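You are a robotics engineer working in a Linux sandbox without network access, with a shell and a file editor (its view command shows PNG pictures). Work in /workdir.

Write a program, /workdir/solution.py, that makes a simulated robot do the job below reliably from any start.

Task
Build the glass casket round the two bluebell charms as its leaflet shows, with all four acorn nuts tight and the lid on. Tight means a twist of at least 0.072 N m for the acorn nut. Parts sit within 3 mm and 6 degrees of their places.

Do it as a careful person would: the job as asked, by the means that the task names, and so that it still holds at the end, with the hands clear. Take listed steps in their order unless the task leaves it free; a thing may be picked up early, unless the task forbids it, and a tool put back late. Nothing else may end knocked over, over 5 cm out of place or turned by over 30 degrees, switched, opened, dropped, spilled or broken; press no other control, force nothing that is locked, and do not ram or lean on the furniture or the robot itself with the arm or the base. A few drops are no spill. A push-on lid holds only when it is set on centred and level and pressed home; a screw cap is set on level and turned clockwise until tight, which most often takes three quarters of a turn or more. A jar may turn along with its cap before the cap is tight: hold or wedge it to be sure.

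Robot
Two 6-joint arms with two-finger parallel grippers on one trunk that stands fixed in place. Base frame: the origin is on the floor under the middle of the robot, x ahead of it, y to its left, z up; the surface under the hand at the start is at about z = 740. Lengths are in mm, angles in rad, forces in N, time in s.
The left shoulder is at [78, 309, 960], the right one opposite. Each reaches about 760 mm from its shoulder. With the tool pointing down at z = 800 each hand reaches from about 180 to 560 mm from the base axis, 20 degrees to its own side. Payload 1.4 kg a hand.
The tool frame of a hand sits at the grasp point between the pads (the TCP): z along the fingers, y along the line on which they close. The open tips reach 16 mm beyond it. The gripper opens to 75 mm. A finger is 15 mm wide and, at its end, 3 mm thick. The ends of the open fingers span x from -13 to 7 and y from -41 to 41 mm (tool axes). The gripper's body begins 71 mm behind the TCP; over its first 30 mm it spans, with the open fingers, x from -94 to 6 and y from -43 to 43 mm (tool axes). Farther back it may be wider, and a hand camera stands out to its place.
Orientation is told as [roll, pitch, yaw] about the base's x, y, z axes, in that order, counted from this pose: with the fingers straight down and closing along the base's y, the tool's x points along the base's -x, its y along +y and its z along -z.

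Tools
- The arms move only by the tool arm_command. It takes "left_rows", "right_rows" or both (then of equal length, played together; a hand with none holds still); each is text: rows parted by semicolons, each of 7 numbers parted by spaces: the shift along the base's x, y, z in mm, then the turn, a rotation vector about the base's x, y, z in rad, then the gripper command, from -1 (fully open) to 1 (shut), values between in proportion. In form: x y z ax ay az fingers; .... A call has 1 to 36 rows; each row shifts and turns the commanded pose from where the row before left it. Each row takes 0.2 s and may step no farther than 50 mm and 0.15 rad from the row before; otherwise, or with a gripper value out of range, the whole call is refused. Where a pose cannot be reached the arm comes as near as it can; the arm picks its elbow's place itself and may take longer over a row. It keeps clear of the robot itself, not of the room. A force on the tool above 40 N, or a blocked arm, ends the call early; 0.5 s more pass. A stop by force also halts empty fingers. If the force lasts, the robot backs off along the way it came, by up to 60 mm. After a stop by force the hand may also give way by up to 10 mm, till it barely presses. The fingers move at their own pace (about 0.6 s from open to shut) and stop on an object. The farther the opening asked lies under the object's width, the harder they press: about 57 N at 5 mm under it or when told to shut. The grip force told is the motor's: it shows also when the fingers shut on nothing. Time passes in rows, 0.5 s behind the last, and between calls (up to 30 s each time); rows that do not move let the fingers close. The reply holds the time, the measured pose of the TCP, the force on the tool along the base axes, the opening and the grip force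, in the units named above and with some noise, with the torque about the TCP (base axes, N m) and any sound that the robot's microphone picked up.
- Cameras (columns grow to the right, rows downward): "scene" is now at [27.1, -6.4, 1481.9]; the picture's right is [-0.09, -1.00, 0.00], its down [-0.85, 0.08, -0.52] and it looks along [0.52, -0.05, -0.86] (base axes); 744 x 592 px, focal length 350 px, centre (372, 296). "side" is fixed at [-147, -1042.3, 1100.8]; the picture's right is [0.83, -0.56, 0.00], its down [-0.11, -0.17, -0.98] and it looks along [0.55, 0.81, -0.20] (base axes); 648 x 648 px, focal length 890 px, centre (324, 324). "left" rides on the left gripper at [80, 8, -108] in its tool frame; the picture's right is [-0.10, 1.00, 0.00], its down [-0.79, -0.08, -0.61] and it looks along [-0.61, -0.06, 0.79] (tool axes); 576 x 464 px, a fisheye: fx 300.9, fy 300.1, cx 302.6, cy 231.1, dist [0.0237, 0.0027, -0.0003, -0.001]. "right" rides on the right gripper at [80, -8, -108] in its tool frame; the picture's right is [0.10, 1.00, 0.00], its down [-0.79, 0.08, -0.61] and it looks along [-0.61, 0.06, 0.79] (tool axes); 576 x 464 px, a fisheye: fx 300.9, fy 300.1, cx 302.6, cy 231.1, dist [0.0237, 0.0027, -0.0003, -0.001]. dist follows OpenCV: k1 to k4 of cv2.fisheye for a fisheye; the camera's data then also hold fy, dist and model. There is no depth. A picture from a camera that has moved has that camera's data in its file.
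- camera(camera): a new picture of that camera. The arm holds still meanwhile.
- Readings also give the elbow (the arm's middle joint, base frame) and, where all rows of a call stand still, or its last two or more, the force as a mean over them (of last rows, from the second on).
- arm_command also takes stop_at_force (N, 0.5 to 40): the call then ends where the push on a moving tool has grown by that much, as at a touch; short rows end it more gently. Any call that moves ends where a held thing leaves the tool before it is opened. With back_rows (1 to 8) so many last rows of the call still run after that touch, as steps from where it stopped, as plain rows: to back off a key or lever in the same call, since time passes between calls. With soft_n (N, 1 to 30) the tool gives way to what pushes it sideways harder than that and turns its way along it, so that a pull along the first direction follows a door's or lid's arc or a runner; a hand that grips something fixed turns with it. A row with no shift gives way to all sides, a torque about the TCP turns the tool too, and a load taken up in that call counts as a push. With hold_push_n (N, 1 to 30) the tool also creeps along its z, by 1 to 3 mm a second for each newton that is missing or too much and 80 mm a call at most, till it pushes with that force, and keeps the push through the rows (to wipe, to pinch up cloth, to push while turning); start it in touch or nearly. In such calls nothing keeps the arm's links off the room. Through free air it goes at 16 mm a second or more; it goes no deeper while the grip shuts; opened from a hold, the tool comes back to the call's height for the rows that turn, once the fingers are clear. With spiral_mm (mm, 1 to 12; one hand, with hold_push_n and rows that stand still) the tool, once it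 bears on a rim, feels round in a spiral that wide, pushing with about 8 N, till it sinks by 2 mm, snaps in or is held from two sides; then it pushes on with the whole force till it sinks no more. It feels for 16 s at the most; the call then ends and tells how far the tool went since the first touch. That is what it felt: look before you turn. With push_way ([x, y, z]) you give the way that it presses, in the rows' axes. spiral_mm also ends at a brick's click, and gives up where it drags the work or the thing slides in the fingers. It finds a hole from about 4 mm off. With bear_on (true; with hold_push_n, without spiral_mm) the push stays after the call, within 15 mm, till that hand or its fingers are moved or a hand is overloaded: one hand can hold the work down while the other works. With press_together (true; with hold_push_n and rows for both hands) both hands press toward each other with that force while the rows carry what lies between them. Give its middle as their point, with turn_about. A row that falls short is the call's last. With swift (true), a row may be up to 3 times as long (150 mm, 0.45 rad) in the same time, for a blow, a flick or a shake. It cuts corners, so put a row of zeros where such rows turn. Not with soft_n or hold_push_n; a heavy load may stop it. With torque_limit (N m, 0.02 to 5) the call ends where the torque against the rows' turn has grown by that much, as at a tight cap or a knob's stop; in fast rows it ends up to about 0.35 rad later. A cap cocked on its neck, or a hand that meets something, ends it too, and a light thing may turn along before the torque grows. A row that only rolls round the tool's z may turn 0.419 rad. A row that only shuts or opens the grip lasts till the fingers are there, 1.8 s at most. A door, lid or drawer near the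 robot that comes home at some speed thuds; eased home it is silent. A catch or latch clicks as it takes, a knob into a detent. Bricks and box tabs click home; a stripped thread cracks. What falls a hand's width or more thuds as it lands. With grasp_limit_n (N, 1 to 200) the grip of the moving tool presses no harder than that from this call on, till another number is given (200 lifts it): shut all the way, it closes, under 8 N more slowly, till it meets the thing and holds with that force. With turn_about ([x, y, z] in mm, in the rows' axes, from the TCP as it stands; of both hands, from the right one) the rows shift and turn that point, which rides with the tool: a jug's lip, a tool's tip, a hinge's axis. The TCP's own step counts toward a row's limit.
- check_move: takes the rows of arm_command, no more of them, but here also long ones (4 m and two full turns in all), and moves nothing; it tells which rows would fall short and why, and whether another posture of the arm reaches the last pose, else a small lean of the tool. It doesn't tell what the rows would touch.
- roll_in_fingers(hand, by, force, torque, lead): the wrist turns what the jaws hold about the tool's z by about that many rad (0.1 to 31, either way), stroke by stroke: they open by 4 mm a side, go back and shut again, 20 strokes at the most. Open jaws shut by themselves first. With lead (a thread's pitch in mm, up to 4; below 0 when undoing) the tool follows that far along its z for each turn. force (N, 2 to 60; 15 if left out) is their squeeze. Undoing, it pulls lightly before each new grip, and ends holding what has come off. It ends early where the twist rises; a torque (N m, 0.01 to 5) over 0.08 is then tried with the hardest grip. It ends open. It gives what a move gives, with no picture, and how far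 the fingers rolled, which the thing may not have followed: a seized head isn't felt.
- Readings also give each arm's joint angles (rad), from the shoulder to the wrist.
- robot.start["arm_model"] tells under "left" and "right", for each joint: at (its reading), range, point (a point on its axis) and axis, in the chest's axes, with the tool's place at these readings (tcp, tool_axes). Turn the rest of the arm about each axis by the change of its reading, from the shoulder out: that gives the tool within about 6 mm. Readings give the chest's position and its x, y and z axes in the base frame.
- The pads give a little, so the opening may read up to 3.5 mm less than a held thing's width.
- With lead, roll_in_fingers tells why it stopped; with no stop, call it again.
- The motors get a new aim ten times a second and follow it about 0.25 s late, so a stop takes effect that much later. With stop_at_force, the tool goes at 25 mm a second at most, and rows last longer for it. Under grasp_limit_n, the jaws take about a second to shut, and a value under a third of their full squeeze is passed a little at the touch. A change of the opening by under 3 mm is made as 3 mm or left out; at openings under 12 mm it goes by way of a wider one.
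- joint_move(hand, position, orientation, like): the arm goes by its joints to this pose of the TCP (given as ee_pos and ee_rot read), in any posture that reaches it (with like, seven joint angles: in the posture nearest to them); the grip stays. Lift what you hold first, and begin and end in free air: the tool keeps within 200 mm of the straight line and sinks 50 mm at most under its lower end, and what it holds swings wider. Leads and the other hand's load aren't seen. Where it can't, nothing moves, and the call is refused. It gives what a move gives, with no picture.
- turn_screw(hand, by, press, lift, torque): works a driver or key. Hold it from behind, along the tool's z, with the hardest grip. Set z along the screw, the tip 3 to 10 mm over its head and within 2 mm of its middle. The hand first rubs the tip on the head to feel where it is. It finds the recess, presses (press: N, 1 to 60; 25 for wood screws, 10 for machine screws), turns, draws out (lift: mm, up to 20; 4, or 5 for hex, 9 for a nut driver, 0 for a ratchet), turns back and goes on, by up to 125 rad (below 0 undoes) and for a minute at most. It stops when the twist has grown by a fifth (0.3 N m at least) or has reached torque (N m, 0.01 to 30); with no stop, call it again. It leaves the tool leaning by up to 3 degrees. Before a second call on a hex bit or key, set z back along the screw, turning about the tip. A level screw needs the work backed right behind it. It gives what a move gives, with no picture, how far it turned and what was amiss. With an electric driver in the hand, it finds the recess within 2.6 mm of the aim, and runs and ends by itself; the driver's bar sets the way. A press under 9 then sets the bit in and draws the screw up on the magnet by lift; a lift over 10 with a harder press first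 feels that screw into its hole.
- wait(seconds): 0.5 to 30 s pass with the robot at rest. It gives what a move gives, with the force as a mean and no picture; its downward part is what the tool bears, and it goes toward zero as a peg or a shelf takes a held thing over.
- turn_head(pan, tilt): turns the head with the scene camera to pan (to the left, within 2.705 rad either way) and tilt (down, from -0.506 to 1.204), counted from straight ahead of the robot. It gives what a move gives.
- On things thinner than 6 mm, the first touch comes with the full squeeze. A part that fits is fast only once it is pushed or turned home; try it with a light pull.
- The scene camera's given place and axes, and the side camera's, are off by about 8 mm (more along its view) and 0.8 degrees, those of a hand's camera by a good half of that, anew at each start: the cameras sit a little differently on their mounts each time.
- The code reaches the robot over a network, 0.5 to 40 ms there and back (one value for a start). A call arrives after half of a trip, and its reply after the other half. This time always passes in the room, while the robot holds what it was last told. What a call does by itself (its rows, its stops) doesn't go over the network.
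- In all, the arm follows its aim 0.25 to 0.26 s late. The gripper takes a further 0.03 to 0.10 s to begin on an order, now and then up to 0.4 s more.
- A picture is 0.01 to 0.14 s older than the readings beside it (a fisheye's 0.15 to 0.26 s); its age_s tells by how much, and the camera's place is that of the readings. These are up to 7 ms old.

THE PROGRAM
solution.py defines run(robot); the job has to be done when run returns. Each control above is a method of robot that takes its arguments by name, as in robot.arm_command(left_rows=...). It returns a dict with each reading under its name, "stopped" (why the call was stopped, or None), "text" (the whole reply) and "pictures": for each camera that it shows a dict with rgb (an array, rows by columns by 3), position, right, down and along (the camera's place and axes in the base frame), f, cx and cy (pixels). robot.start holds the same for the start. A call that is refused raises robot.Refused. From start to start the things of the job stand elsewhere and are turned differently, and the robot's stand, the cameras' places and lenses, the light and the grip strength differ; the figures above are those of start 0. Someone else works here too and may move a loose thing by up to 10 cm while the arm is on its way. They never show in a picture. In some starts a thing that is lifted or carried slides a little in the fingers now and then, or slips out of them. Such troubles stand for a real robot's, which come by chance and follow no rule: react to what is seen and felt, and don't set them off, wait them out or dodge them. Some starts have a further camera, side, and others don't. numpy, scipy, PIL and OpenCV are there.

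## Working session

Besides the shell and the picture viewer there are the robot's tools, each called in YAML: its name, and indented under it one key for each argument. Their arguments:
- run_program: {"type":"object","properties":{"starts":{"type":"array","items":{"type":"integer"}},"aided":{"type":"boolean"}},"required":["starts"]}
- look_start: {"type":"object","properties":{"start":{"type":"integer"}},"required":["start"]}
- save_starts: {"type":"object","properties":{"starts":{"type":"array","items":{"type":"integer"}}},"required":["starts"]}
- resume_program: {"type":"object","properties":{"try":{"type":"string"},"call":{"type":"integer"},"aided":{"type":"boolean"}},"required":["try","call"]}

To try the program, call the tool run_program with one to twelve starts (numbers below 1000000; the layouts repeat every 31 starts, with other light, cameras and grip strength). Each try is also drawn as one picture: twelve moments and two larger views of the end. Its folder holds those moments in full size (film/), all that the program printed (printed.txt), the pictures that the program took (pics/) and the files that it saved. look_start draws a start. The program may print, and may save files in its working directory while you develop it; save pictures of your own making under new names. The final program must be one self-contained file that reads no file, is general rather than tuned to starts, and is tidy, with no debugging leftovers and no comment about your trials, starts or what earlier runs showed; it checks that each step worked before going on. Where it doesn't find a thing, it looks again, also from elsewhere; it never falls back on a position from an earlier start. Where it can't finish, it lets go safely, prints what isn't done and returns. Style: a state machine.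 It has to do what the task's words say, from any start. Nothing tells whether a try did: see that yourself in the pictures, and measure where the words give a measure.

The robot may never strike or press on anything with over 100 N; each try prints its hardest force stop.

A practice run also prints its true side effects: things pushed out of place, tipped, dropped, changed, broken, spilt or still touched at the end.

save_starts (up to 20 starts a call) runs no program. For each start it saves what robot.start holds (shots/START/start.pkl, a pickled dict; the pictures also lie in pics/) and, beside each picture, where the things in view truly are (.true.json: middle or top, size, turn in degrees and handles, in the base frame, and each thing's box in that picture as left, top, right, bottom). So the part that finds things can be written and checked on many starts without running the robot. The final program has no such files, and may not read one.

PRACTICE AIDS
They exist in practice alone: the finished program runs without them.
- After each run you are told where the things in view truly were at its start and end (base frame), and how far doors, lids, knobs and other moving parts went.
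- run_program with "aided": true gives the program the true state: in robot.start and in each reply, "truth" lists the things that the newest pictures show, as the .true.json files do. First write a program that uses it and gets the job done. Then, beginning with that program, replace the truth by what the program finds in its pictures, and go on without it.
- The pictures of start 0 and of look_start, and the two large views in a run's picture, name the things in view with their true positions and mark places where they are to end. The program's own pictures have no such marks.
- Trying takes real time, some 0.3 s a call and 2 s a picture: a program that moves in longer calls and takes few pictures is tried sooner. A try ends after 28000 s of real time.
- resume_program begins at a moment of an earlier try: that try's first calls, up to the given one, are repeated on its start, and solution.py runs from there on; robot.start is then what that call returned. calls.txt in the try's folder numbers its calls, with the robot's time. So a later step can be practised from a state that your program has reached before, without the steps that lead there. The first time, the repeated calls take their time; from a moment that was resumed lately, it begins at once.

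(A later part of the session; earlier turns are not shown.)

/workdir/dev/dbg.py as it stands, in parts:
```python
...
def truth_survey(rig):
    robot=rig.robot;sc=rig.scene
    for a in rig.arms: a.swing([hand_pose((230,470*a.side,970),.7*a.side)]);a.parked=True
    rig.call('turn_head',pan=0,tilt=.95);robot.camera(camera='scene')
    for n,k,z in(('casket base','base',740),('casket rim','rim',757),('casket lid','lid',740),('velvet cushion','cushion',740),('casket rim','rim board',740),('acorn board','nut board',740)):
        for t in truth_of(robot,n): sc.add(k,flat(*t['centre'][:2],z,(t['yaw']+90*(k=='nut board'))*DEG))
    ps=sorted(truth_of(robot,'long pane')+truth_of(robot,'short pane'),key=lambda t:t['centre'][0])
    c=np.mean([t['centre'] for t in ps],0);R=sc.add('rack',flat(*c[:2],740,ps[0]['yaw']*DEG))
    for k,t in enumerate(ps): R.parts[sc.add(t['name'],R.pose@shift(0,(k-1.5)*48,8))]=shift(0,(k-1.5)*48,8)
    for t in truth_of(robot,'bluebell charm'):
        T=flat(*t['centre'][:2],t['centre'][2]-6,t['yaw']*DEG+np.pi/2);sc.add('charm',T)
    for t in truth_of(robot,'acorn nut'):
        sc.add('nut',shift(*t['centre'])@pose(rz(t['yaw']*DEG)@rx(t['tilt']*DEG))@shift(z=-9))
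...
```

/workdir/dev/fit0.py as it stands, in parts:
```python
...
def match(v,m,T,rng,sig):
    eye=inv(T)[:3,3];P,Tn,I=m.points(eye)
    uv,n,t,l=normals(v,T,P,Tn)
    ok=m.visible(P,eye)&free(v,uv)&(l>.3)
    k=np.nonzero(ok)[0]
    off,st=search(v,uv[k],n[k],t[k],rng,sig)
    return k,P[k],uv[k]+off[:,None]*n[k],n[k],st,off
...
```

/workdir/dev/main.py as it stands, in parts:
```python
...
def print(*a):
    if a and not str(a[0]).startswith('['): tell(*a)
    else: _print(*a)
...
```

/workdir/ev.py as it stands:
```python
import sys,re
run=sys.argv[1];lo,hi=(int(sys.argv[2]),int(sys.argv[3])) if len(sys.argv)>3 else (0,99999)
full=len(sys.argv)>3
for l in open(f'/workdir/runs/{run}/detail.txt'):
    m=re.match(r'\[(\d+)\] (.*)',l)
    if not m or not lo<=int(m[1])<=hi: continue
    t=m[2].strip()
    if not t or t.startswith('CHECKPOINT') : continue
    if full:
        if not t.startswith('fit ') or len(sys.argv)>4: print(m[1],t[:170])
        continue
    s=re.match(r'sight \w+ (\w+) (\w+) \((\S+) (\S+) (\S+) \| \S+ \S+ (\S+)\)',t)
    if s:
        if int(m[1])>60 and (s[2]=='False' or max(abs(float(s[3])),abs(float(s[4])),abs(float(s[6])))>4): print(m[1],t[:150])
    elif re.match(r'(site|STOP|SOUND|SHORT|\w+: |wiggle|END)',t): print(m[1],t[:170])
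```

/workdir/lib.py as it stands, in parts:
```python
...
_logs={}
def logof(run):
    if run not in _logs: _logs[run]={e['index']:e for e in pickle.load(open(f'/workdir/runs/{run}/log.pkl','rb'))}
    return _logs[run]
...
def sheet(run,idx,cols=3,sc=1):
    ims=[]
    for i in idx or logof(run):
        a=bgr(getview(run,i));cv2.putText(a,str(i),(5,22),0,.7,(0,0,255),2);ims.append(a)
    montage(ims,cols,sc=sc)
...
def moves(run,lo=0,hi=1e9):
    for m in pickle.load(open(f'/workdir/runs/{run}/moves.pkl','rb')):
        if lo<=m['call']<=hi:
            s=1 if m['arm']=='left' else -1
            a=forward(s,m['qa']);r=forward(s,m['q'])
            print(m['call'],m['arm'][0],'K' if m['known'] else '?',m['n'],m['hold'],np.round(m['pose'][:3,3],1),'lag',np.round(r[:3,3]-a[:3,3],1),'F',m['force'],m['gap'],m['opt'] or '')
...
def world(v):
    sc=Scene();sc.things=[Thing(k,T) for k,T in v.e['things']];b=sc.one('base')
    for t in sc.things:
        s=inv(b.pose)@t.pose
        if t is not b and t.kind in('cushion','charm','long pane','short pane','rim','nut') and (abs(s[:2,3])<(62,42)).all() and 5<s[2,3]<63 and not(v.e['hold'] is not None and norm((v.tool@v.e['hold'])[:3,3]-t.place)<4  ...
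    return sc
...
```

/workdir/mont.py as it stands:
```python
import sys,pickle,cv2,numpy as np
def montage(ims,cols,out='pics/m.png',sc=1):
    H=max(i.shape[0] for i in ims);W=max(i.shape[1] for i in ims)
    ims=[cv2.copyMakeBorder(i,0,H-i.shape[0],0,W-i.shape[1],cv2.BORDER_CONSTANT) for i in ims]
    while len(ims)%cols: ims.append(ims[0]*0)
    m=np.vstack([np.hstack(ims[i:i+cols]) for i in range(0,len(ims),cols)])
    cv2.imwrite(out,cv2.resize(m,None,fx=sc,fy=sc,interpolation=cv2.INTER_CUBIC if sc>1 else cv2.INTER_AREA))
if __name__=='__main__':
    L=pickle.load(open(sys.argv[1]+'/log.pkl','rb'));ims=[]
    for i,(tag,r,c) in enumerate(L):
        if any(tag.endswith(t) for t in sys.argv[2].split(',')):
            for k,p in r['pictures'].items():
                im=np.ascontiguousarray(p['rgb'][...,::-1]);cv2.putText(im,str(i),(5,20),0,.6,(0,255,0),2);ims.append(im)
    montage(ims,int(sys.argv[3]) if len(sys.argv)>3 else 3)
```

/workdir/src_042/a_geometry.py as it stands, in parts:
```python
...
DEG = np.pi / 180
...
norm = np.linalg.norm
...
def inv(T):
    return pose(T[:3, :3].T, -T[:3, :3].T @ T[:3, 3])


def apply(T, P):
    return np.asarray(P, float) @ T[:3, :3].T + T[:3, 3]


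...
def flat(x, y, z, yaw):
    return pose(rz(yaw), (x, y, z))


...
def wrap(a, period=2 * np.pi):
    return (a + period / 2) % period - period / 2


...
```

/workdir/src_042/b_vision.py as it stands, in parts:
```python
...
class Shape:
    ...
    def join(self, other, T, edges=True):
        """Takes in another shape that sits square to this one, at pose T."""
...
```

```bash
cd /workdir; export OMP_NUM_THREADS=1; python3 ev.py 042_start110 1040 1145; python3 -c "
from lib import *
moves('042_start110',1112,1146)
L=logof('042_start110');print([i for i in L if i>1100]);sheet('042_start110',[i for i in L if i>1108][:6],3)
"
```

```text
1047 down (0.20 0.76 -0.86 | 0.14 -0.47 0.08)
1051 study r nut 1.09 (370.1 -201.7 746.4 yaw 1.4 slant 90.0) [ 375. -203.]
1053 study r nut 1.12 (370.2 -202.6 746.4 yaw 0.1 slant 90.0) [ 377. -202.]
1053 take nut right tilt -30 cost 7.23 (370.2 -202.6 746.4 yaw 0.1 slant 90.0) -> (376.0 144.0 741.1 yaw 0.0 slant 10.0)
1055 confirm nut 0.77 [-1.63 -0.12 -0.08]
1055 refit nut 1.17 (-1.45 -0.17 0.00 | 0.00 -0.00 -0.61)
1063 touch 0.91 (0.28 0.37 0.91 | 0.24 0.05 0.27)
1074 down (1.61 3.55 1.35 | 0.29 -0.62 -0.03)
1081 study l nut 0.76 (379.2 148.2 740.0 yaw -0.0 slant 0.0) [378. 148.]
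1083 study l nut 0.8 (379.5 149.1 740.0 yaw -0.0 slant 0.0) [379. 148.]
1083 take nut left tilt 0 cost 0.36 (379.5 149.1 740.0 yaw -0.0 slant 0.0) -> (335.2 70.4 802.1 yaw 72.7 slant 0.0)
1085 confirm nut 0.5 [ 0.41 -0.6   0.3 ]
1085 refit nut 0.79 (-0.17 -0.92 -0.00 | 0.00 -0.00 -0.00)
1091 touch -2.01 (1.21 -0.42 -2.01 | -0.25 -0.14 0.43)
1094 gripped nut 0.5 16 (-0.78 -0.08 0.00 | -0.01 -0.02 -0.00)
1097 sight left base True (0.45 0.03 -0.45 | 0.00 0.00 -0.36) 38 38
1097 miss [  0.39  -1.33 -17.51] [ 0.39  0.21 -0.62]
1105 sight left base True (-0.11 0.14 0.16 | 0.00 0.00 0.22) 38 38
1105 miss [-0.18  0.09  0.4 ] [-0.07  0.01  0.48]
1112 sight left base True (-0.60 -0.11 -0.13 | 0.00 0.00 0.00) 38 38
1112 miss [-0.76  0.03 -0.79] [0.08 0.04 0.26]
1120 sight left base True (-2.92 5.09 0.12 | 0.00 0.00 0.75) 38 39
1120 miss [-3.51  4.63 -0.84] [-0.09 -0.18  0.68]
1125 sight left base True (0.21 0.13 0.08 | 0.00 0.00 0.03) 39 39
1125 miss [ 0.36  0.12 -0.31] [0.02 0.04 0.11]
1131 on stud 4.1 (0.95 -0.18 4.10 | -0.20 -0.51 -0.16)
1137 started [-2.8  -0.56  3.06] pulled [0.55 0.36 1.75] (-0.75 0.57 1.40 | 0.30 0.34 -0.70) -7.71
1142 sight left base False (0.00 0.00 0.00 | 0.00 0.00 0.00) None None
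1142 fit_nuts: the base is not where it was
1142 STATE recover 2297 1957.0
1143 SHORT (-4.63 8.68 -33.71 | 1.94 1.14 -0.87) time: 1964.8
1145 SHORT (-4.92 8.75 -33.49 | 2.10 1.21 -0.30) time: 1966.9
1145 recover: the left hand does not get to its place
1145 STATE recover 2319 1966.9
1113 l K 1 1 [336.4  72.  827.6] lag [-0.1  1.   0. ] F [-0.6  0.4 -0.6] 11.4 
1114 l K 1 1 [336.4  72.  827.7] lag [0.4 0.5 0.1] F [ 0.2 -0.7 -0.5] 11.4 
1115 l K 1 1 [336.6  71.5 826.2] lag [ 1.5 -0.1 -0.4] F [ 1.  -0.8 -0.2] 11.4 
1116 l K 1 1 [334.9  72.4 825.7] lag [ 0.8  0.4 -1. ] F [ 0.1 -0.8 -0.4] 11.4 
1117 l K 1 1 [333.6  73.4 826.1] lag [-1.7  1.2 -1.9] F [ 1.1  0.2 -1.1] 11.4 
1118 l K 1 1 [335.4  72.  827.9] lag [-1.5  1.5 -0.9] F [ 0.4  0.8 -0.7] 11.4 
1119 l K 0 1 [335.5  72.  827.8] lag [-1.5  1.4 -1. ] F [-0.4  0.4  0. ] 11.4 
1121 l K 1 1 [330.7  75.5 825.1] lag [-2.9  0.1 -2.9] F [ 0.6  0.2 -1.6] 11.4 
1122 l K 1 1 [330.9  76.2 827.1] lag [-2.7  0.9 -2.7] F [-0.7 -0.4 -1. ] 11.4 
1123 l K 1 1 [331.6  76.7 827.3] lag [-2.9  1.  -2.5] F [-0.3 -0.5 -1.3] 11.4 
1124 l K 0 1 [331.7  76.6 827.3] lag [-2.8  0.9 -2.5] F [-1.4 -0.4 -1.1] 11.4 
1126 l K 1 1 [332.   76.5 827.2] lag [-2.8  0.7 -0.1] F [-1.2  0.6 -1. ] 11.4 
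1127 l K 1 1 [332.   76.6 825.5] lag [-2.8  0.6  0.7] F [-0.3 -0.5  0.6] 11.6 
1128 l K 1 1 [333.3  76.5 824.4] lag [-1.4  0.4  2.1] F [-0.6 -0.4 -1. ] 11.6 
1129 l K 1 1 [332.8  76.5 823.1] lag [-1.2  0.1  3.3] F [-1.7  0.2  3.1] 11.6 
1130 l K 1 1 [332.9  76.6 823. ] lag [-0.3  0.1  5.7] F [ 0.5 -0.3  4.4] 11.6 
1131 l K 1 1 [332.9  76.5 822.8] lag [-0.5 -0.2  8. ] F [-0.8 -0.3  5.6] 11.6 
1132 l K 32 2 [329.9  73.4 822.4] lag [-0.9 -2.   6.8] F [-1.4 -1.   5.4] 11.4 
1133 l K 0 1 [329.9  73.4 822.4] lag [-0.9 -2.   6.8] F [ 0.3 -1.3  6.3] 11.4 
1135 l K 7 1 [329.1  74.  823.7] lag [-1.1 -0.6 -7.8] F [-0.2 -0.5 -3.2] 11.4 
1136 l K 0 1 [329.1  73.9 823.8] lag [-1.  -0.6 -7.7] F [ 0.8 -0.7 -4.4] 11.4 
1138 l K 7 1 [320.8  83.4 838.3] lag [ -9.3   9.2 -14.2] F [ 0.8 -2.8 -6.3] 11.6 
1139 l K 6 1 [323.4  78.5 841.4] lag [-15.2  13.7 -17.2] F [ 0.   0.1 -5.8] 11.7 
1141 l K 52 2 [330.7  76.9 839. ] lag [-0.9  0.8 -6. ] F [ 0.2  0.1 -3.9] 12.2 
1143 l K 27 2 [382.1 147.4 815.5] lag [ 5.4 -8.1 34.3] F [-0.6 -0.9 18. ] 11.6 
1145 l K 2 2 [382.4 147.3 815.3] lag [ 5.7 -8.2 34.1] F [ 0.  -0.1 17.5] 11.6 
[1105, 1112, 1120, 1125, 1134, 1137, 1142]
```

View /workdir/pics/m.png

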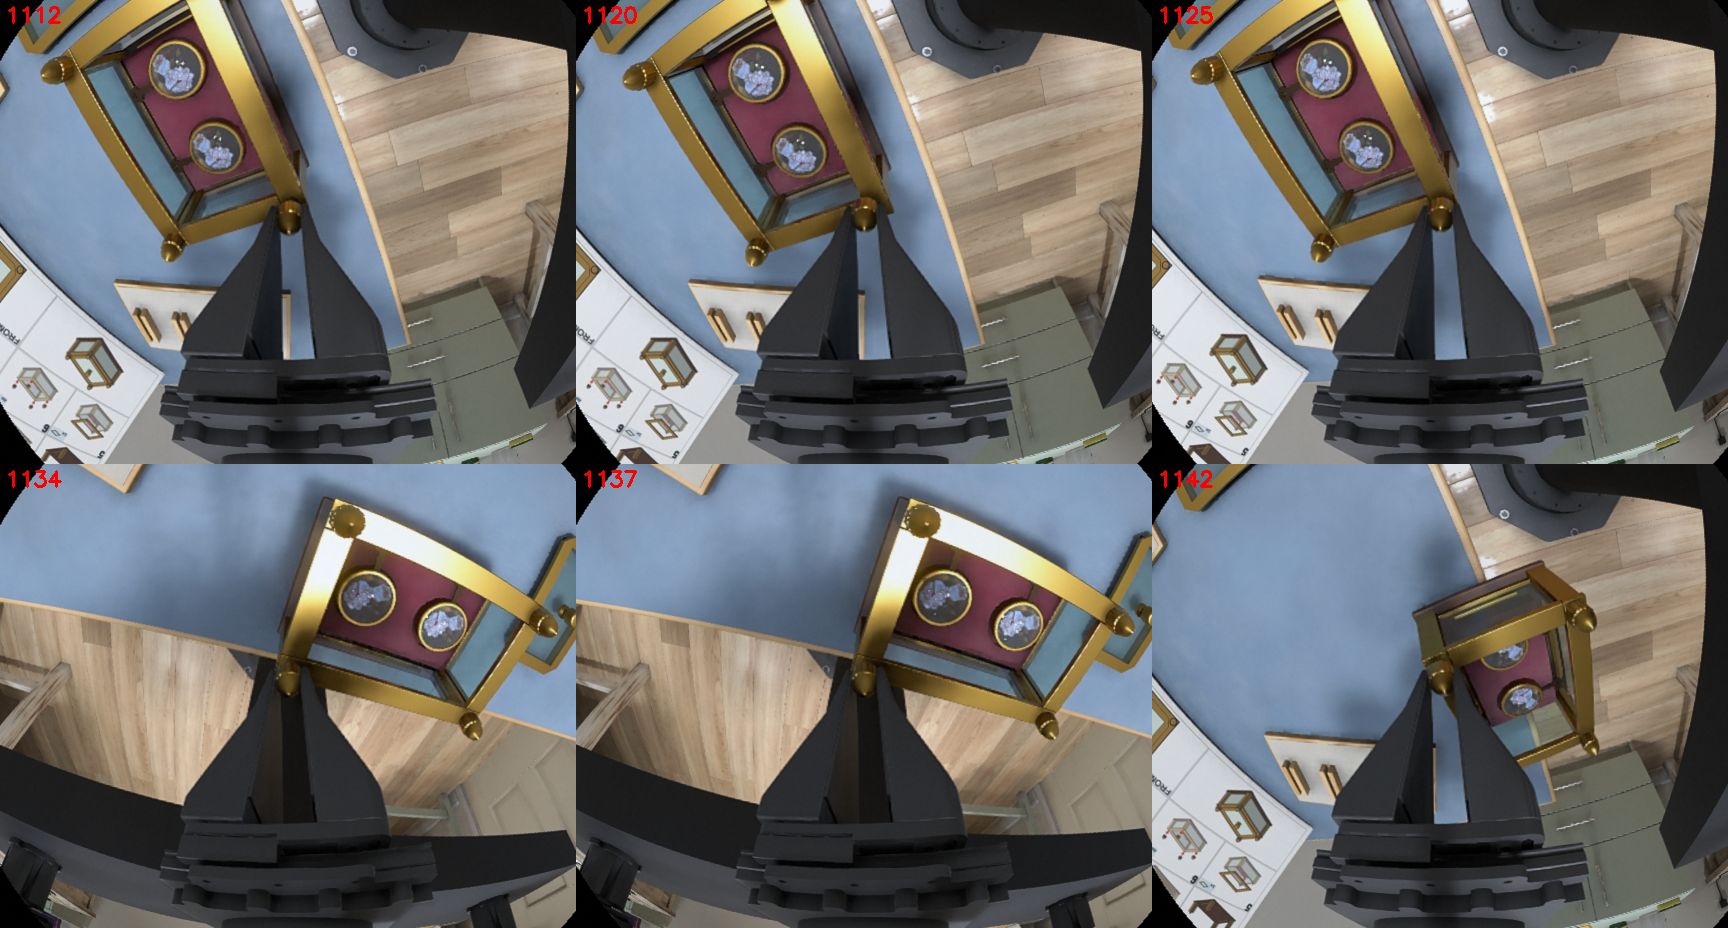

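```bash
cd /workdir; grep -h -B1 "started" runs/042_*/detail.txt runs/039_*/detail.txt runs/036_*/detail.txt | grep -v "^--" | paste - - | sed 's/  */ /g; s/| [^)]*)/)/g' | cut -c1-170
```

```text
[1390] on stud 3.45 (-0.40 -0.37 3.45 )	[1397] started [-0.23 -0.99 2.89] pulled [-0.28 0.05 0.12] (-1.60 0.36 1.95 ) -10.32
[1538] on stud 3.44 (0.03 0.11 3.44 )	[1545] started [-0.21 -0.16 3.93] pulled [-0.16 -0.05 0.24] (-2.25 1.12 1.93 ) -10.01
[1700] on stud 3.7 (0.30 0.65 3.70 )	[1706] started [-1.44 -0.75 2.02] pulled [-0.29 -0.06 0.11] (-4.11 2.06 1.98 ) -6.49
[1858] on stud 3.44 (-0.06 -0.30 3.44 )	[1864] started [ 0.28 -0.12 4.05] pulled [-0.19 0.27 -2.04] (-4.11 4.42 1.74 ) -6.6
[823] on stud 2.0 (-0.43 -0.02 2.00 )	[829] started [-0.32 -0.4 3.38] pulled [-0.03 -0.14 0.42] (-3.75 1.62 2.77 ) -6.43
[984] on stud 2.15 (0.05 -0.44 2.15 )	[990] started [-0.98 -0.41 2.69] pulled [ 0.09 -0.04 0.25] (-2.01 1.21 1.28 ) -7.81
[1181] on stud 2.62 (0.35 0.50 2.62 )	[1187] started [-0.75 -1.03 3.68] pulled [-0.05 -0.07 -0.06] (-1.14 0.21 1.64 ) -7.41
[1336] on stud 3.27 (-0.39 -0.03 3.27 )	[1342] started [-0.4 -0.43 3.02] pulled [-0.02 -0.15 0.17] (-0.50 -0.66 1.38 ) -7.61
[565] on stud 3.51 (-0.08 -0.12 3.51 )	[571] started [ 0.79 -1.69 2.86] pulled [-0.01 -0.02 0.09] (-2.09 -1.41 1.49 ) -7.62
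[719] on stud 3.03 (0.74 0.02 3.03 )	[726] started [0.72 0.17 3.32] pulled [0. 0.26 0.43] (-1.36 -1.27 1.37 ) -11.02
[884] on stud 3.99 (-0.08 -0.36 3.99 )	[890] started [0.86 0.18 2.94] pulled [-0.08 0.03 -0.11] (-0.66 0.43 1.00 ) -8.01
[1030] on stud 3.4 (0.32 0.57 3.40 )	[1037] started [0.72 0.54 2.32] pulled [-0.01 -0.14 0.04] (-1.36 0.17 1.91 ) -10.71
[632] on stud 3.15 (-0.24 -0.43 3.15 )	[638] started [ 0.55 -1.25 2.92] pulled [-0.24 0.11 0.42] (-0.32 -0.44 1.22 ) -7.82
[767] on stud 2.6 (0.31 0.23 2.60 )	[775] started [-0.16 0.2 2.4 ] pulled [ 0.02 -0.06 0.09] (-0.47 -1.12 1.73 ) -13.65
[928] on stud 3.64 (-0.11 0.54 3.64 )	[934] started [ 0.36 -0.28 2.77] pulled [-0.16 -0.01 0.04] (-0.83 0.01 1.42 ) -7.6
[1106] on stud 4.56 (0.03 -0.05 4.56 )	[1113] started [-0.55 -0.46 4.42] pulled [ 0.12 -0.1 -0.38] (-1.23 -0.01 2.12 ) -10.31
[640] on stud 3.06 (-0.08 -0.40 3.06 )	[646] started [0.15 0.19 2.58] pulled [ 0. -0.07 -0.14] (-1.07 -0.94 1.21 ) -7.84
[783] on stud 3.26 (0.64 0.08 3.26 )	[789] started [-0.09 -1.69 1.72] pulled [0.17 0.1 0.22] (-1.14 -0.87 1.59 ) -7.45
[938] on stud 2.93 (0.59 -0.03 2.93 )	[944] started [ 0.1 -0.07 2.76] pulled [-0.17 -0.09 0.04] (-2.95 1.93 1.58 ) -7.71
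[1131] on stud 4.1 (0.95 -0.18 4.10 )	[1137] started [-2.8 -0.56 3.06] pulled [0.55 0.36 1.75] (-0.75 0.57 1.40 ) -7.71
[651] on stud 2.93 (0.66 0.36 2.93 )	[657] started [-0.64 0.3 1.15] pulled [1.12 0.75 0.84] (-2.98 -0.19 2.09 ) -7.17
[819] on stud 2.62 (-0.04 -0.03 2.62 )	[825] started [-0.96 0.72 2.5 ] pulled [ 0.18 -0.02 0.32] (-1.71 0.95 1.70 ) -7.44
[979] on stud 3.66 (0.24 -0.16 3.66 )	[985] started [0.47 0.31 4.6 ] pulled [-0.06 -0.06 -0.1 ] (-2.50 -0.19 1.73 ) -7.42
[1113] on stud 3.3 (0.75 -0.29 3.30 )	[1119] started [-0.88 -0.63 3.66] pulled [-0.13 0.05 0.16] (-1.73 0.57 1.36 ) -7.72
[771] on stud 3.52 (0.49 0.10 3.52 )	[777] started [-0.26 0.59 2.57] pulled [0.01 0.14 0.2 ] (-3.53 -3.00 2.46 ) -6.59
[946] on stud 4.06 (0.84 1.16 4.06 )	[952] started [ 0.36 -0.91 2.42] pulled [-0.04 0. 0.18] (-5.38 -2.51 2.56 ) -6.46
[1111] on stud 2.91 (0.40 -0.02 2.91 )	[1117] started [-0.12 0.69 1.01] pulled [ 0. 0.02 -0.02] (-2.85 -2.37 1.06 ) -7.97
[1264] on stud 2.99 (0.25 0.82 2.99 )	[1270] started [ 0.07 -0.02 2.58] pulled [-0.08 -0.03 0.11] (-0.82 -1.62 1.25 ) -7.77
[683] on stud 3.0 (-0.70 -0.28 3.00 )	[689] started [-0.41 -0.58 2.54] pulled [-0.01 -0.18 -0.31] (-1.40 -1.15 1.51 ) -7.54
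[856] on stud 3.62 (-0.24 0.08 3.62 )	[862] started [-0.32 0.22 2.45] pulled [ 0.03 -0.06 0.05] (-1.34 -1.08 1.60 ) -7.45
[1000] on stud 7.32 (0.51 -0.57 7.32 )	[1006] started [ 0.2 -0.04 6.53] pulled [-0.18 0.01 0.01] (-3.13 1.42 1.49 ) -7.32
[1139] on stud 3.7 (-0.18 -0.13 3.70 )	[1146] started [-0.66 -0.46 3.11] pulled [-0.01 -0.01 0.01] (-1.77 0.33 1.59 ) -10.34
[749] on stud 4.68 (0.67 0.56 4.68 )	[755] started [ 0.96 -2.4 3. ] pulled [ 0.1 -0.01 0.05] (-0.18 -0.18 1.55 ) -7.4
[893] on stud 3.46 (0.56 0.16 3.46 )	[899] started [-0.85 -0.83 3.03] pulled [0.11 0. 0.04] (-0.57 0.65 1.34 ) -7.71
[1056] on stud 2.78 (-0.23 0.43 2.78 )	[1062] started [-0.16 -0.28 3.84] pulled [-0.08 -0.03 0.01] (-0.06 0.07 1.10 ) -7.89
[1223] on stud 3.54 (0.22 -0.07 3.54 )	[1229] started [-0.91 0.5 2.29] pulled [-0.14 0.42 0.9 ] (-0.44 -0.82 1.33 ) -7.59
[740] on stud 3.3 (0.14 -0.08 3.30 )	[747] started [-0.73 -0.52 2.49] pulled [-0.11 0.04 0.16] (-1.54 -1.73 1.82 ) -10.08
[903] on stud 3.31 (-0.01 -0.35 3.31 )	[910] started [-0.21 0.52 2.87] pulled [-0.05 -0.03 -0.06] (0.51 -1.26 1.89 ) -10.06
[830] on stud 3.08 (0.22 -0.16 3.08 )	[836] started [-1.17 -0.58 2.51] pulled [-0.03 0.03 0.03] (-1.80 -0.58 1.15 ) -7.84
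[977] on stud 2.4 (0.06 -0.01 2.40 )	[985] started [-0.67 -0.03 2.45] pulled [-0.09 -0.34 -0.24] (-1.03 0.57 1.76 ) -13.32
[1145] on stud 3.66 (0.07 -0.22 3.66 )	[1153] started [ 0.8 -0.1 4.17] pulled [0.02 0.01 0.16] (-1.24 -0.27 0.97 ) -14.71
[1299] on stud 3.6 (0.05 0.16 3.60 )	[1305] started [ 0.19 -0.11 3.31] pulled [ 0.05 0.05 -0.18] (-1.45 0.33 1.05 ) -7.92
[663] on stud 3.31 (0.21 0.25 3.31 )	[670] started [-0.03 -0.91 2.44] pulled [0.01 0.02 0.15] (-0.73 -0.88 1.95 ) -10.26
[841] on stud 3.33 (-0.22 -0.26 3.33 )	[847] started [-0.68 -0.13 2.28] pulled [0.58 0.25 0.6 ] (-1.37 0.68 1.08 ) -8.09
[990] on stud 3.28 (0.37 -0.03 3.28 )	[996] started [-0.63 -0.23 2.75] pulled [-0.39 0.08 -0.71] (-1.96 1.31 1.03 ) -8.15
[622] on stud 3.74 (-0.20 -0.32 3.74 )	[628] started [ 0.18 -0.84 2.06] pulled [-0.02 0.03 0.12] (-0.30 -0.23 1.11 ) -7.91
[778] on stud 4.19 (0.23 -0.00 4.19 )	[785] started [-0.46 -0.01 3.56] pulled [0.42 1.86 1.76] (0.63 -1.27 2.46 ) -9.8
[943] on stud 3.21 (0.57 -0.32 3.21 )	[949] started [0.07 0.64 3.76] pulled [ 0.01 0.01 -0.03] (-1.84 1.81 1.71 ) -7.2
[1080] on stud 2.83 (0.02 0.27 2.83 )	[1086] started [ 0.18 -0.01 3.08] pulled [-0.05 0.03 -0.09] (-2.70 1.14 1.21 ) -7.69
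[687] on stud 4.24 (0.80 0.59 4.24 )	[693] started [0.05 0.45 2.7 ] pulled [ 0.04 -0.08 0.02] (-0.18 -0.92 1.58 ) -7.38
[842] on stud 3.06 (-0.14 0.24 3.06 )	[849] started [-0.31 -0.25 3.73] pulled [-0.15 0.06 0.12] (-0.96 -1.52 1.48 ) -10.88
[1003] on stud 2.82 (-0.39 -0.14 2.82 )	[1009] started [-0.42 -0.37 2.45] pulled [-0.08 -0.01 0.04] (-1.18 1.28 2.64 ) -6.76
[1196] on stud 2.48 (0.63 0.17 2.48 )	[1202] started [-0.13 -0.07 2.83] pulled [-0.12 0.02 0.26] (-1.69 0.84 1.53 ) -7.81
[1067] on stud 3.88 (0.12 0.30 3.88 )	[1074] started [ 0.46 -0.65 3.84] pulled [ 0.05 -0.08 -0.05] (-1.18 -1.03 1.59 ) -10.53
[1263] on stud 4.04 (-0.85 -1.03 4.04 )	[1269] started [-0.45 0.17 1.63] pulled [ 0.06 -0.02 0.19] (-0.78 -0.99 3.98 ) -5.06
[1472] on stud 3.7 (-0.27 0.40 3.70 )	[1478] started [-0.95 -0.93 1.53] pulled [0.17 0.16 0.19] (-2.02 -0.89 1.58 ) -7.47
[650] on stud 3.01 (0.05 0.40 3.01 )	[656] started [-1.28 -0.72 2.46] pulled [ 0.03 -0.18 0.13] (-2.42 0.28 3.60 ) -5.53
[721] on stud 4.44 (1.28 0.92 4.44 )	[728] started [ 0.5 -0.09 3.68] pulled [-0.02 0.12 0.33] (0.45 -0.80 1.80 ) -10.64
[884] on stud 4.48 (-0.28 -0.29 4.48 )	[891] started [-0.75 -0.54 4.89] pulled [ 0.63 -0.02 -1.19] (0.57 -0.68 1.18 ) -11.09
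[1048] on stud 2.39 (0.10 -0.11 2.39 )	[1054] started [-0.2 -0.13 2.39] pulled [ 0. -0.02 0.02] (-1.10 0.37 1.86 ) -7.25
[1209] on stud 3.18 (1.40 -0.54 3.18 )	[1216] started [-0.18 -0. 3.22] pulled [-0.1 0.04 -0. ] (-1.28 -0.49 2.55 ) -9.53
[592] on stud 3.08 (-0.61 0.03 3.08 )	[598] started [-0.1 -0.32 2.33] pulled [0.06 0.07 0.16] (-3.25 0.09 2.83 ) -6.32
```

```bash
cd /workdir; export OMP_NUM_THREADS=1; python3 ev.py 042_start112 510 631 x; python3 -c "
from lib import *
L=logof('042_start112');I=[i for i in L if 560<i<632];print(I);sheet('042_start112',I[:12],4,sc=.8)
"
```

```text
511 study l nut 1.0 (322.1 125.6 746.4 yaw 47.9 slant 90.0) [327. 132.]
513 study l nut 1.09 (322.3 125.5 746.4 yaw 45.8 slant 90.0) [327. 131.]
513 STATE gather_nuts 965 858.4
513 STATE fit_rim 966 858.4
513 take rim right tilt 0 cost 0.19 (524.3 -42.3 757.0 yaw -85.7 slant 0.0) -> (327.7 -10.3 798.4 yaw 89.8 slant 0.0)
516 fit rim 0.45 192 (4.41 -4.09 -0.38 | -0.57 -0.44 -0.45)
516 sight right rim True (4.28 -3.98 -0.00 | 0.00 0.00 -0.34) None 15
528 hold rim 0.56 156 (0.25 0.27 -0.01 | -0.38 -0.49 -0.10) 0.56 156 (-0.01 0.00 -0.02 | 0.00 0.01 0.00)
528 fit base 0.46 278 (-0.54 -0.27 -0.03 | -0.04 0.28 -0.13)
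528 sight right base True (-0.43 -0.22 -0.07 | 0.00 0.00 -0.12) 14 14
530 hold rim 0.55 156 (-0.10 -0.03 -0.00 | 0.16 0.07 0.04) 0.55 156 (-0.00 0.00 -0.00 | 0.00 0.00 0.00)
530 fit base 0.45 195 (0.90 -0.14 -0.26 | -0.20 -0.40 -0.07)
530 sight right base True (0.86 -0.10 -0.24 | 0.00 0.00 -0.00) 14 14
530 miss [  2.08  -2.97 -16.75] [-0.26  0.05  0.12]
538 hold rim 0.53 155 (0.02 -0.08 -0.12 | -0.05 -0.05 0.03) 0.53 155 (0.00 0.00 -0.00 | 0.00 0.00 0.00)
538 fit base 0.4 105 (-0.38 0.30 0.67 | 0.15 -0.21 0.01)
538 sight right base True (-0.55 0.31 0.27 | 0.00 0.00 0.02) 14 14
538 miss [-0.86  0.43 -0.25] [-0.23  0.12  0.  ]
548 hold rim 0.53 156 (0.08 0.04 0.05 | 0.11 0.05 -0.06) 0.54 158 (-0.21 0.09 -1.51 | -0.03 2.23 0.02)
548 fit base 0.39 100 (0.11 0.39 -0.14 | 0.03 -0.14 0.19)
548 sight right base True (0.11 0.24 -0.07 | 0.00 0.00 0.17) 14 14
548 miss [1.51 2.65 1.96] [ 0.44 -0.1   0.06]
558 hold rim 0.56 156 (-0.08 0.01 0.05 | -0.01 -0.02 0.00) 0.56 156 (0.00 -0.00 0.00 | 0.00 0.00 0.00)
558 fit base 0.43 133 (0.07 -0.60 -0.10 | 0.30 -0.06 -0.16)
558 sight right base True (0.07 -0.67 0.02 | 0.00 0.00 -0.15) 14 14
558 miss [ 0.72 -0.4   0.99] [ 0.03 -0.11 -0.07]
568 hold rim 0.56 156 (0.05 -0.03 0.01 | 0.02 -0.05 0.03) 0.56 156 (0.00 -0.00 0.00 | 0.01 -0.00 -0.01)
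568 fit base 0.4 99 (-0.17 1.00 -0.33 | 0.09 -0.15 0.10)
568 sight right base True (-0.13 0.73 -0.09 | 0.00 0.00 0.06) 14 14
568 miss [0.41 2.3  0.19] [-0.01 -0.04  0.06]
573 hold rim 0.55 156 (-0.05 0.01 -0.04 | 0.07 0.11 -0.06) 0.55 156 (-0.00 0.00 -0.00 | 0.00 0.00 0.00)
573 fit base 0.38 119 (0.34 -0.73 0.40 | 0.13 -0.34 -0.17)
573 sight right base True (0.20 -0.74 0.11 | 0.00 0.00 -0.11) 14 14
573 miss [-0.12 -1.06 -0.2 ] [0.19 0.19 0.04]
588 entry -2.88 (-0.08 -0.36 -2.88 | 0.49 -0.47 -0.23)
594 end -0.98 (-0.05 0.02 -0.98 | 0.61 -0.46 -0.33)
599 fit base 0.51 144 (-0.10 0.65 1.03 | -0.19 -0.37 -0.06)
599 sight right base True (-0.24 0.78 0.15 | 0.00 0.00 -0.05) None 16
601 fit base 0.44 97 (-0.58 -1.20 -0.15 | 0.78 0.82 -0.10)
601 sight right base True (-0.34 -1.13 -0.22 | 0.00 0.00 -0.43) 16 16
601 inspect rim 0.37 359 (2.87 0.60 5.07 | 1.13 -0.56 -0.02)
601 fit_rim: the rim is not in its place
601 STATE recover 1117 965.7
601 STATE fit_rim 1117 965.7
601 take rim left tilt 0 cost 0.0 (327.9 -14.3 803.3 yaw 88.8 slant 1.3) -> (327.4 -11.4 798.3 yaw 88.9 slant 0.0)
604 fit base 0.42 162 (0.47 0.81 0.36 | 0.45 0.31 0.47)
604 sight left base True (0.58 0.56 -0.09 | 0.00 0.00 0.50) 16 16
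604 confirm rim 0.24 (-0.39 0.94 -0.77 | 0.45 1.33 -0.15)
613 fit_rim: the rim was missed by the fingers
613 STATE recover 1137 990.8
616 review lid 0.99 0.99 (2.00 10.00 0.00 | 0.00 0.00 -0.74)
616 review base 0.64 0.79 (185.50 -32.50 0.00 | 0.00 0.00 4.94)
616 review rack 0.81 0.81 (0.00 -7.00 0.00 | 0.00 0.00 -0.33)
616 review rim 0.91 0.91 (3.00 5.00 0.00 | 0.13 -0.22 0.33)
618 fit rim 0.64 208 (0.72 2.02 -4.98 | 0.39 -0.22 0.04)
618 sight right rim False (0.00 0.00 0.00 | 0.00 0.00 0.00) None None
618 rough rim 0.84 (1.50 -2.50 0.00 | 0.13 -0.22 0.03)
618 fit rim 0.64 208 (-0.78 4.52 -5.03 | 0.31 -0.01 0.01)
618 sight right rim False (0.00 0.00 0.00 | 0.00 0.00 0.00) None None
618 fallen rim 0.64 (328.9 -10.7 797.3 yaw 89.2 slant 0.5)
618 STATE fit_rim 1148 1004.3
618 take rim right tilt -15 cost 3.69 (328.9 -10.7 797.3 yaw 89.2 slant 0.5) -> (513.4 -43.3 798.2 yaw -85.7 slant 0.0)
628 hold rim 0.56 129 (-0.05 0.01 -0.49 | -0.24 0.03 0.31) 0.56 129 (-0.00 0.02 -0.01 | -0.01 -0.02 -0.00)
628 fit base 0.08 270 (9.07 1.46 -0.97 | -0.04 -0.16 -0.37)
628 sight right base False (0.00 0.00 0.00 | 0.00 0.00 0.00) None None
628 rough base 0.41 (30.00 1.00 0.00 | 0.00 0.00 -15.40)
628 fit base 0.06 272 (-11.03 5.17 0.88 | 0.21 -0.41 -3.24)
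628 sight right base False (0.00 0.00 0.00 | 0.00 0.00 0.00) None None
630 hold rim 0.52 130 (0.12 0.02 0.02 | 0.09 -0.20 0.23) 0.52 130 (0.00 -0.00 -0.02 | -0.01 -0.02 -0.00)
630 fit base 0.11 250 (-1.78 0.50 -0.63 | -0.50 1.48 0.05)
630 sight right base False (0.00 0.00 0.00 | 0.00 0.00 0.00) None None
630 rough base 0.58 (15.00 4.00 0.00 | 0.00 0.00 -0.12)
630 fit base 0.09 215 (-8.42 -2.76 -1.38 | -0.25 0.54 -0.29)
630 sight right base False (0.00 0.00 0.00 | 0.00 0.00 0.00) None None
630 fit_rim: the base is not where it was
630 STATE recover 1184 1030.6
[568, 573, 599, 601, 604, 618, 620, 628, 630]
```

View /workdir/pics/m.png

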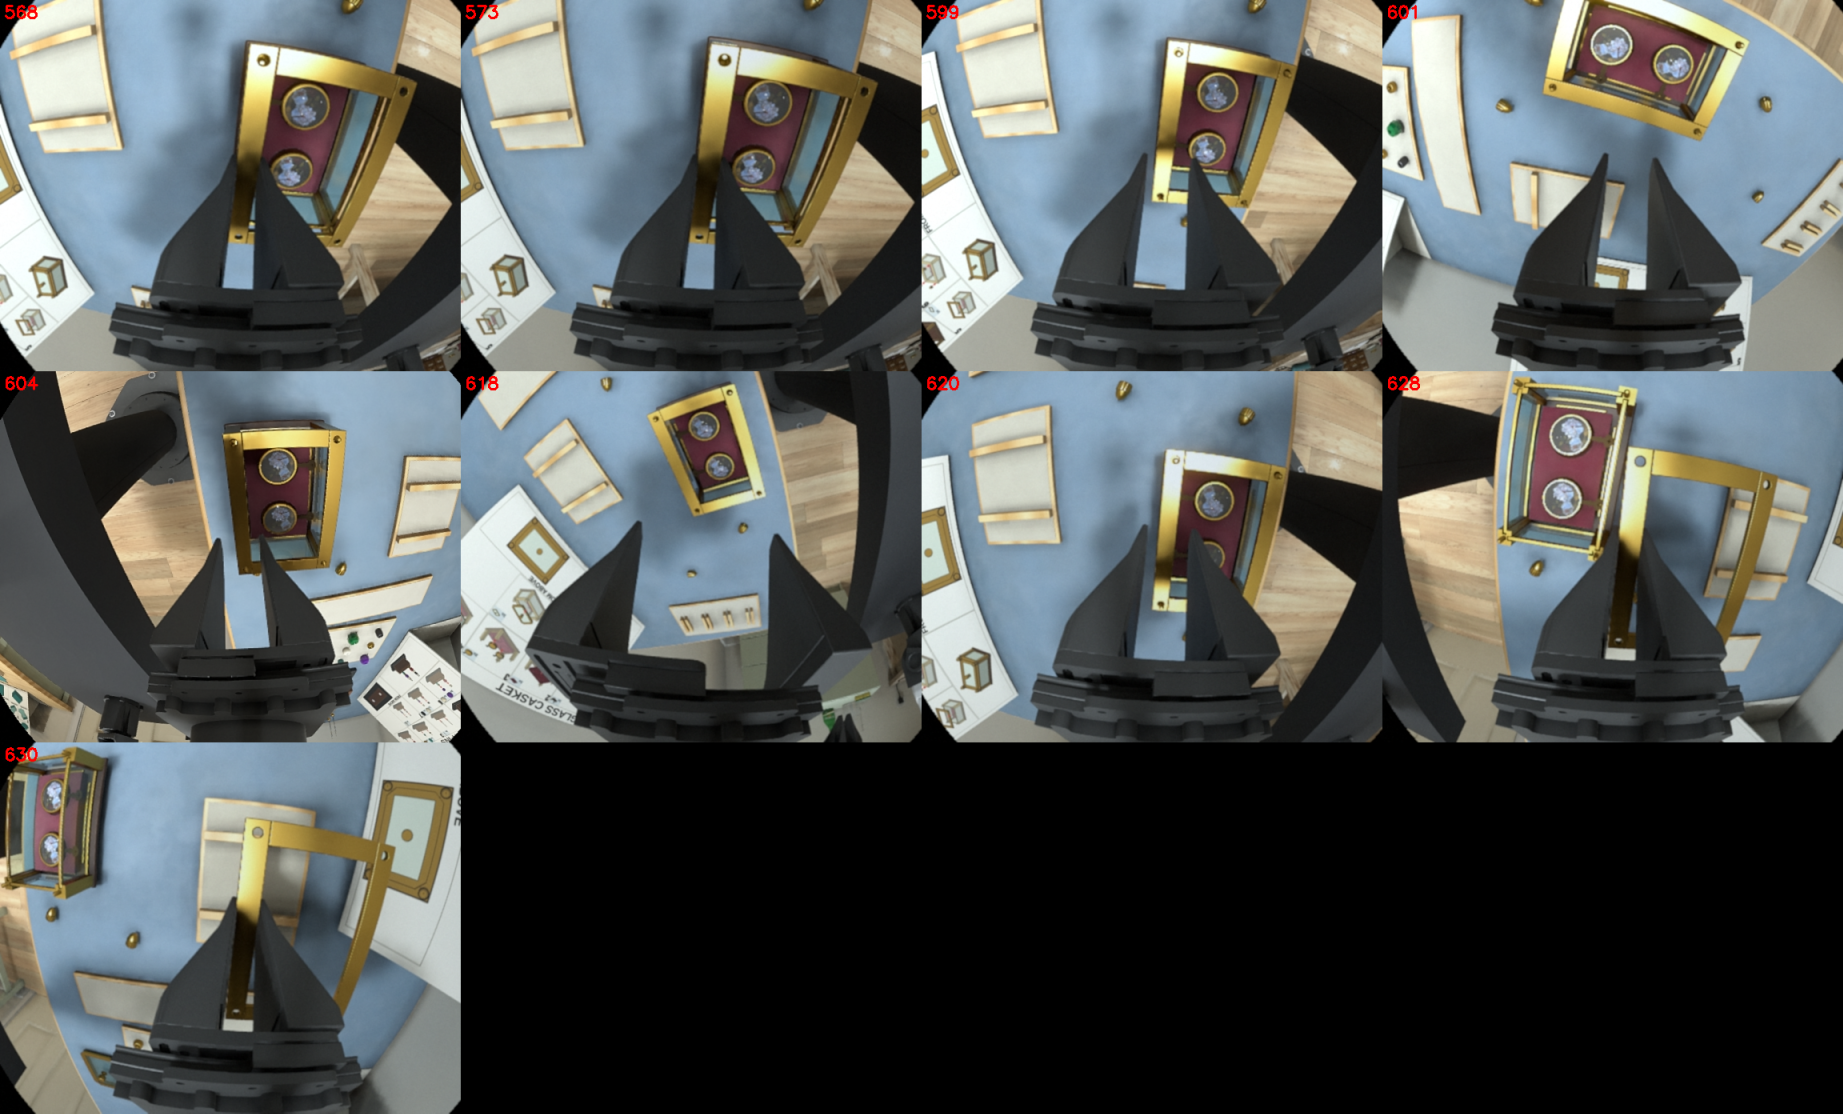

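```bash
cd /workdir; export OMP_NUM_THREADS=1; cat > t2.py <<'E'
from lib import *
import re
NAME={'cushion':'velvet cushion','charm':'bluebell charm','long pane':'long pane','short pane':'short pane','rim':'casket rim','lid':'casket lid'}
for run in sorted(os.path.basename(d) for d in glob.glob('runs/042_*')):
    L=logof(run);lines=open(f'runs/{run}/detail.txt').read().split('\n')
    for i,l in enumerate(lines):
        m=re.match(r'\[(\d+)\]\s+inspect (\D+) (\S+) (\d+) \((.*)\)',l)
        if not m: continue
        c=int(m[1]);bad='not in its place' in lines[i+1];d=np.array([float(x) for x in m[5].replace('|','').split()])
        e=L[c];tb=[t for t in e['truth'] if t['name']=='casket base'];ts=[t for t in e['truth'] if t['name']==NAME[m[2]]]
        s=''
        if tb:
            B=flat(*tb[0]['centre'][:2],740,tb[0]['yaw']*DEG)
            s=' '.join('%s y%d t%d'%(np.round(apply(inv(B),t['centre'])),wrap(t['yaw']-tb[0]['yaw'],90),t['tilt']) for t in ts if norm(apply(inv(B),t['centre'])[:2])<80)
        if bad or abs(d[:3]).max()>1.5 or abs(d[3:]).max()>2.2: print(run[4:],c,'BAD' if bad else 'ok ',m[2],m[3],m[4],d,'|',s)
    import lib;lib._logs.clear()
E
python3 t2.py
```

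```text
start103 291 BAD charm 0.52 184 [-0.71 -0.75  0.99 -5.27  1.09 -0.24] | [25.  9. 27.] y0 t0 [-26.   8.  28.] y0 t5
start105 354 BAD long pane 0.43 104 [-0.03 -0.82 -2.67 -0.16 -0.09  0.05] | [-0. 37. 35.] y0 t0
start105 601 BAD long pane 0.45 107 [-0.06 -0.48 -3.05  0.27 -0.61  0.09] | [  0. -36.  35.] y0 t0 [-0. 37. 35.] y0 t0
start112 601 BAD rim 0.37 359 [ 2.87  0.6   5.07  1.13 -0.56 -0.02] | [ 0.  0. 60.] y0 t0
start113 576 ok  rim 0.39 379 [-0.05 -0.48 -1.8   0.59 -0.38  0.42] | [ 1.  0. 60.] y1 t0
start115 298 BAD charm 0.61 184 [-0.3  -0.87  0.84 -4.74  0.44 -0.99] | [27. -8. 28.] y0 t5 [-25. -10.  27.] y0 t0
start115 614 BAD rim 0.48 369 [-0.53 -0.33  0.61  2.98  0.54  0.62] | [ 0. -0. 60.] y0 t0
start119 209 ok  charm 0.58 184 [ 0.19  0.21 -0.8  -0.24  0.08 -2.38] | [26.  9. 27.] y-2 t0
start120 170 BAD charm 0.57 184 [-0.17 -1.03  1.17 -5.03 -0.27 -1.09] | [26.  8. 28.] y-1 t5
start120 683 ok  rim 0.59 369 [-0.26  0.83  1.51 -1.11 -0.27 -0.11] | [-1.  1. 60.] y0 t0
start94 204 BAD charm 0.6 184 [-0.62 -1.26  0.93 -5.32 -0.04 -1.46] | [27. -8. 28.] y-2 t5
start94 419 BAD long pane 0.38 101 [-0.06 -0.93 -2.49 -0.01 -0.08  0.02] | [ -0. -37.  35.] y0 t0
start94 624 BAD long pane 0.39 125 [ 0.67 -0.44  2.35 -1.16 -0.3   0.13] | [ 1. 38. 35.] y0 t0 [  0. -36.  35.] y-1 t0
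```

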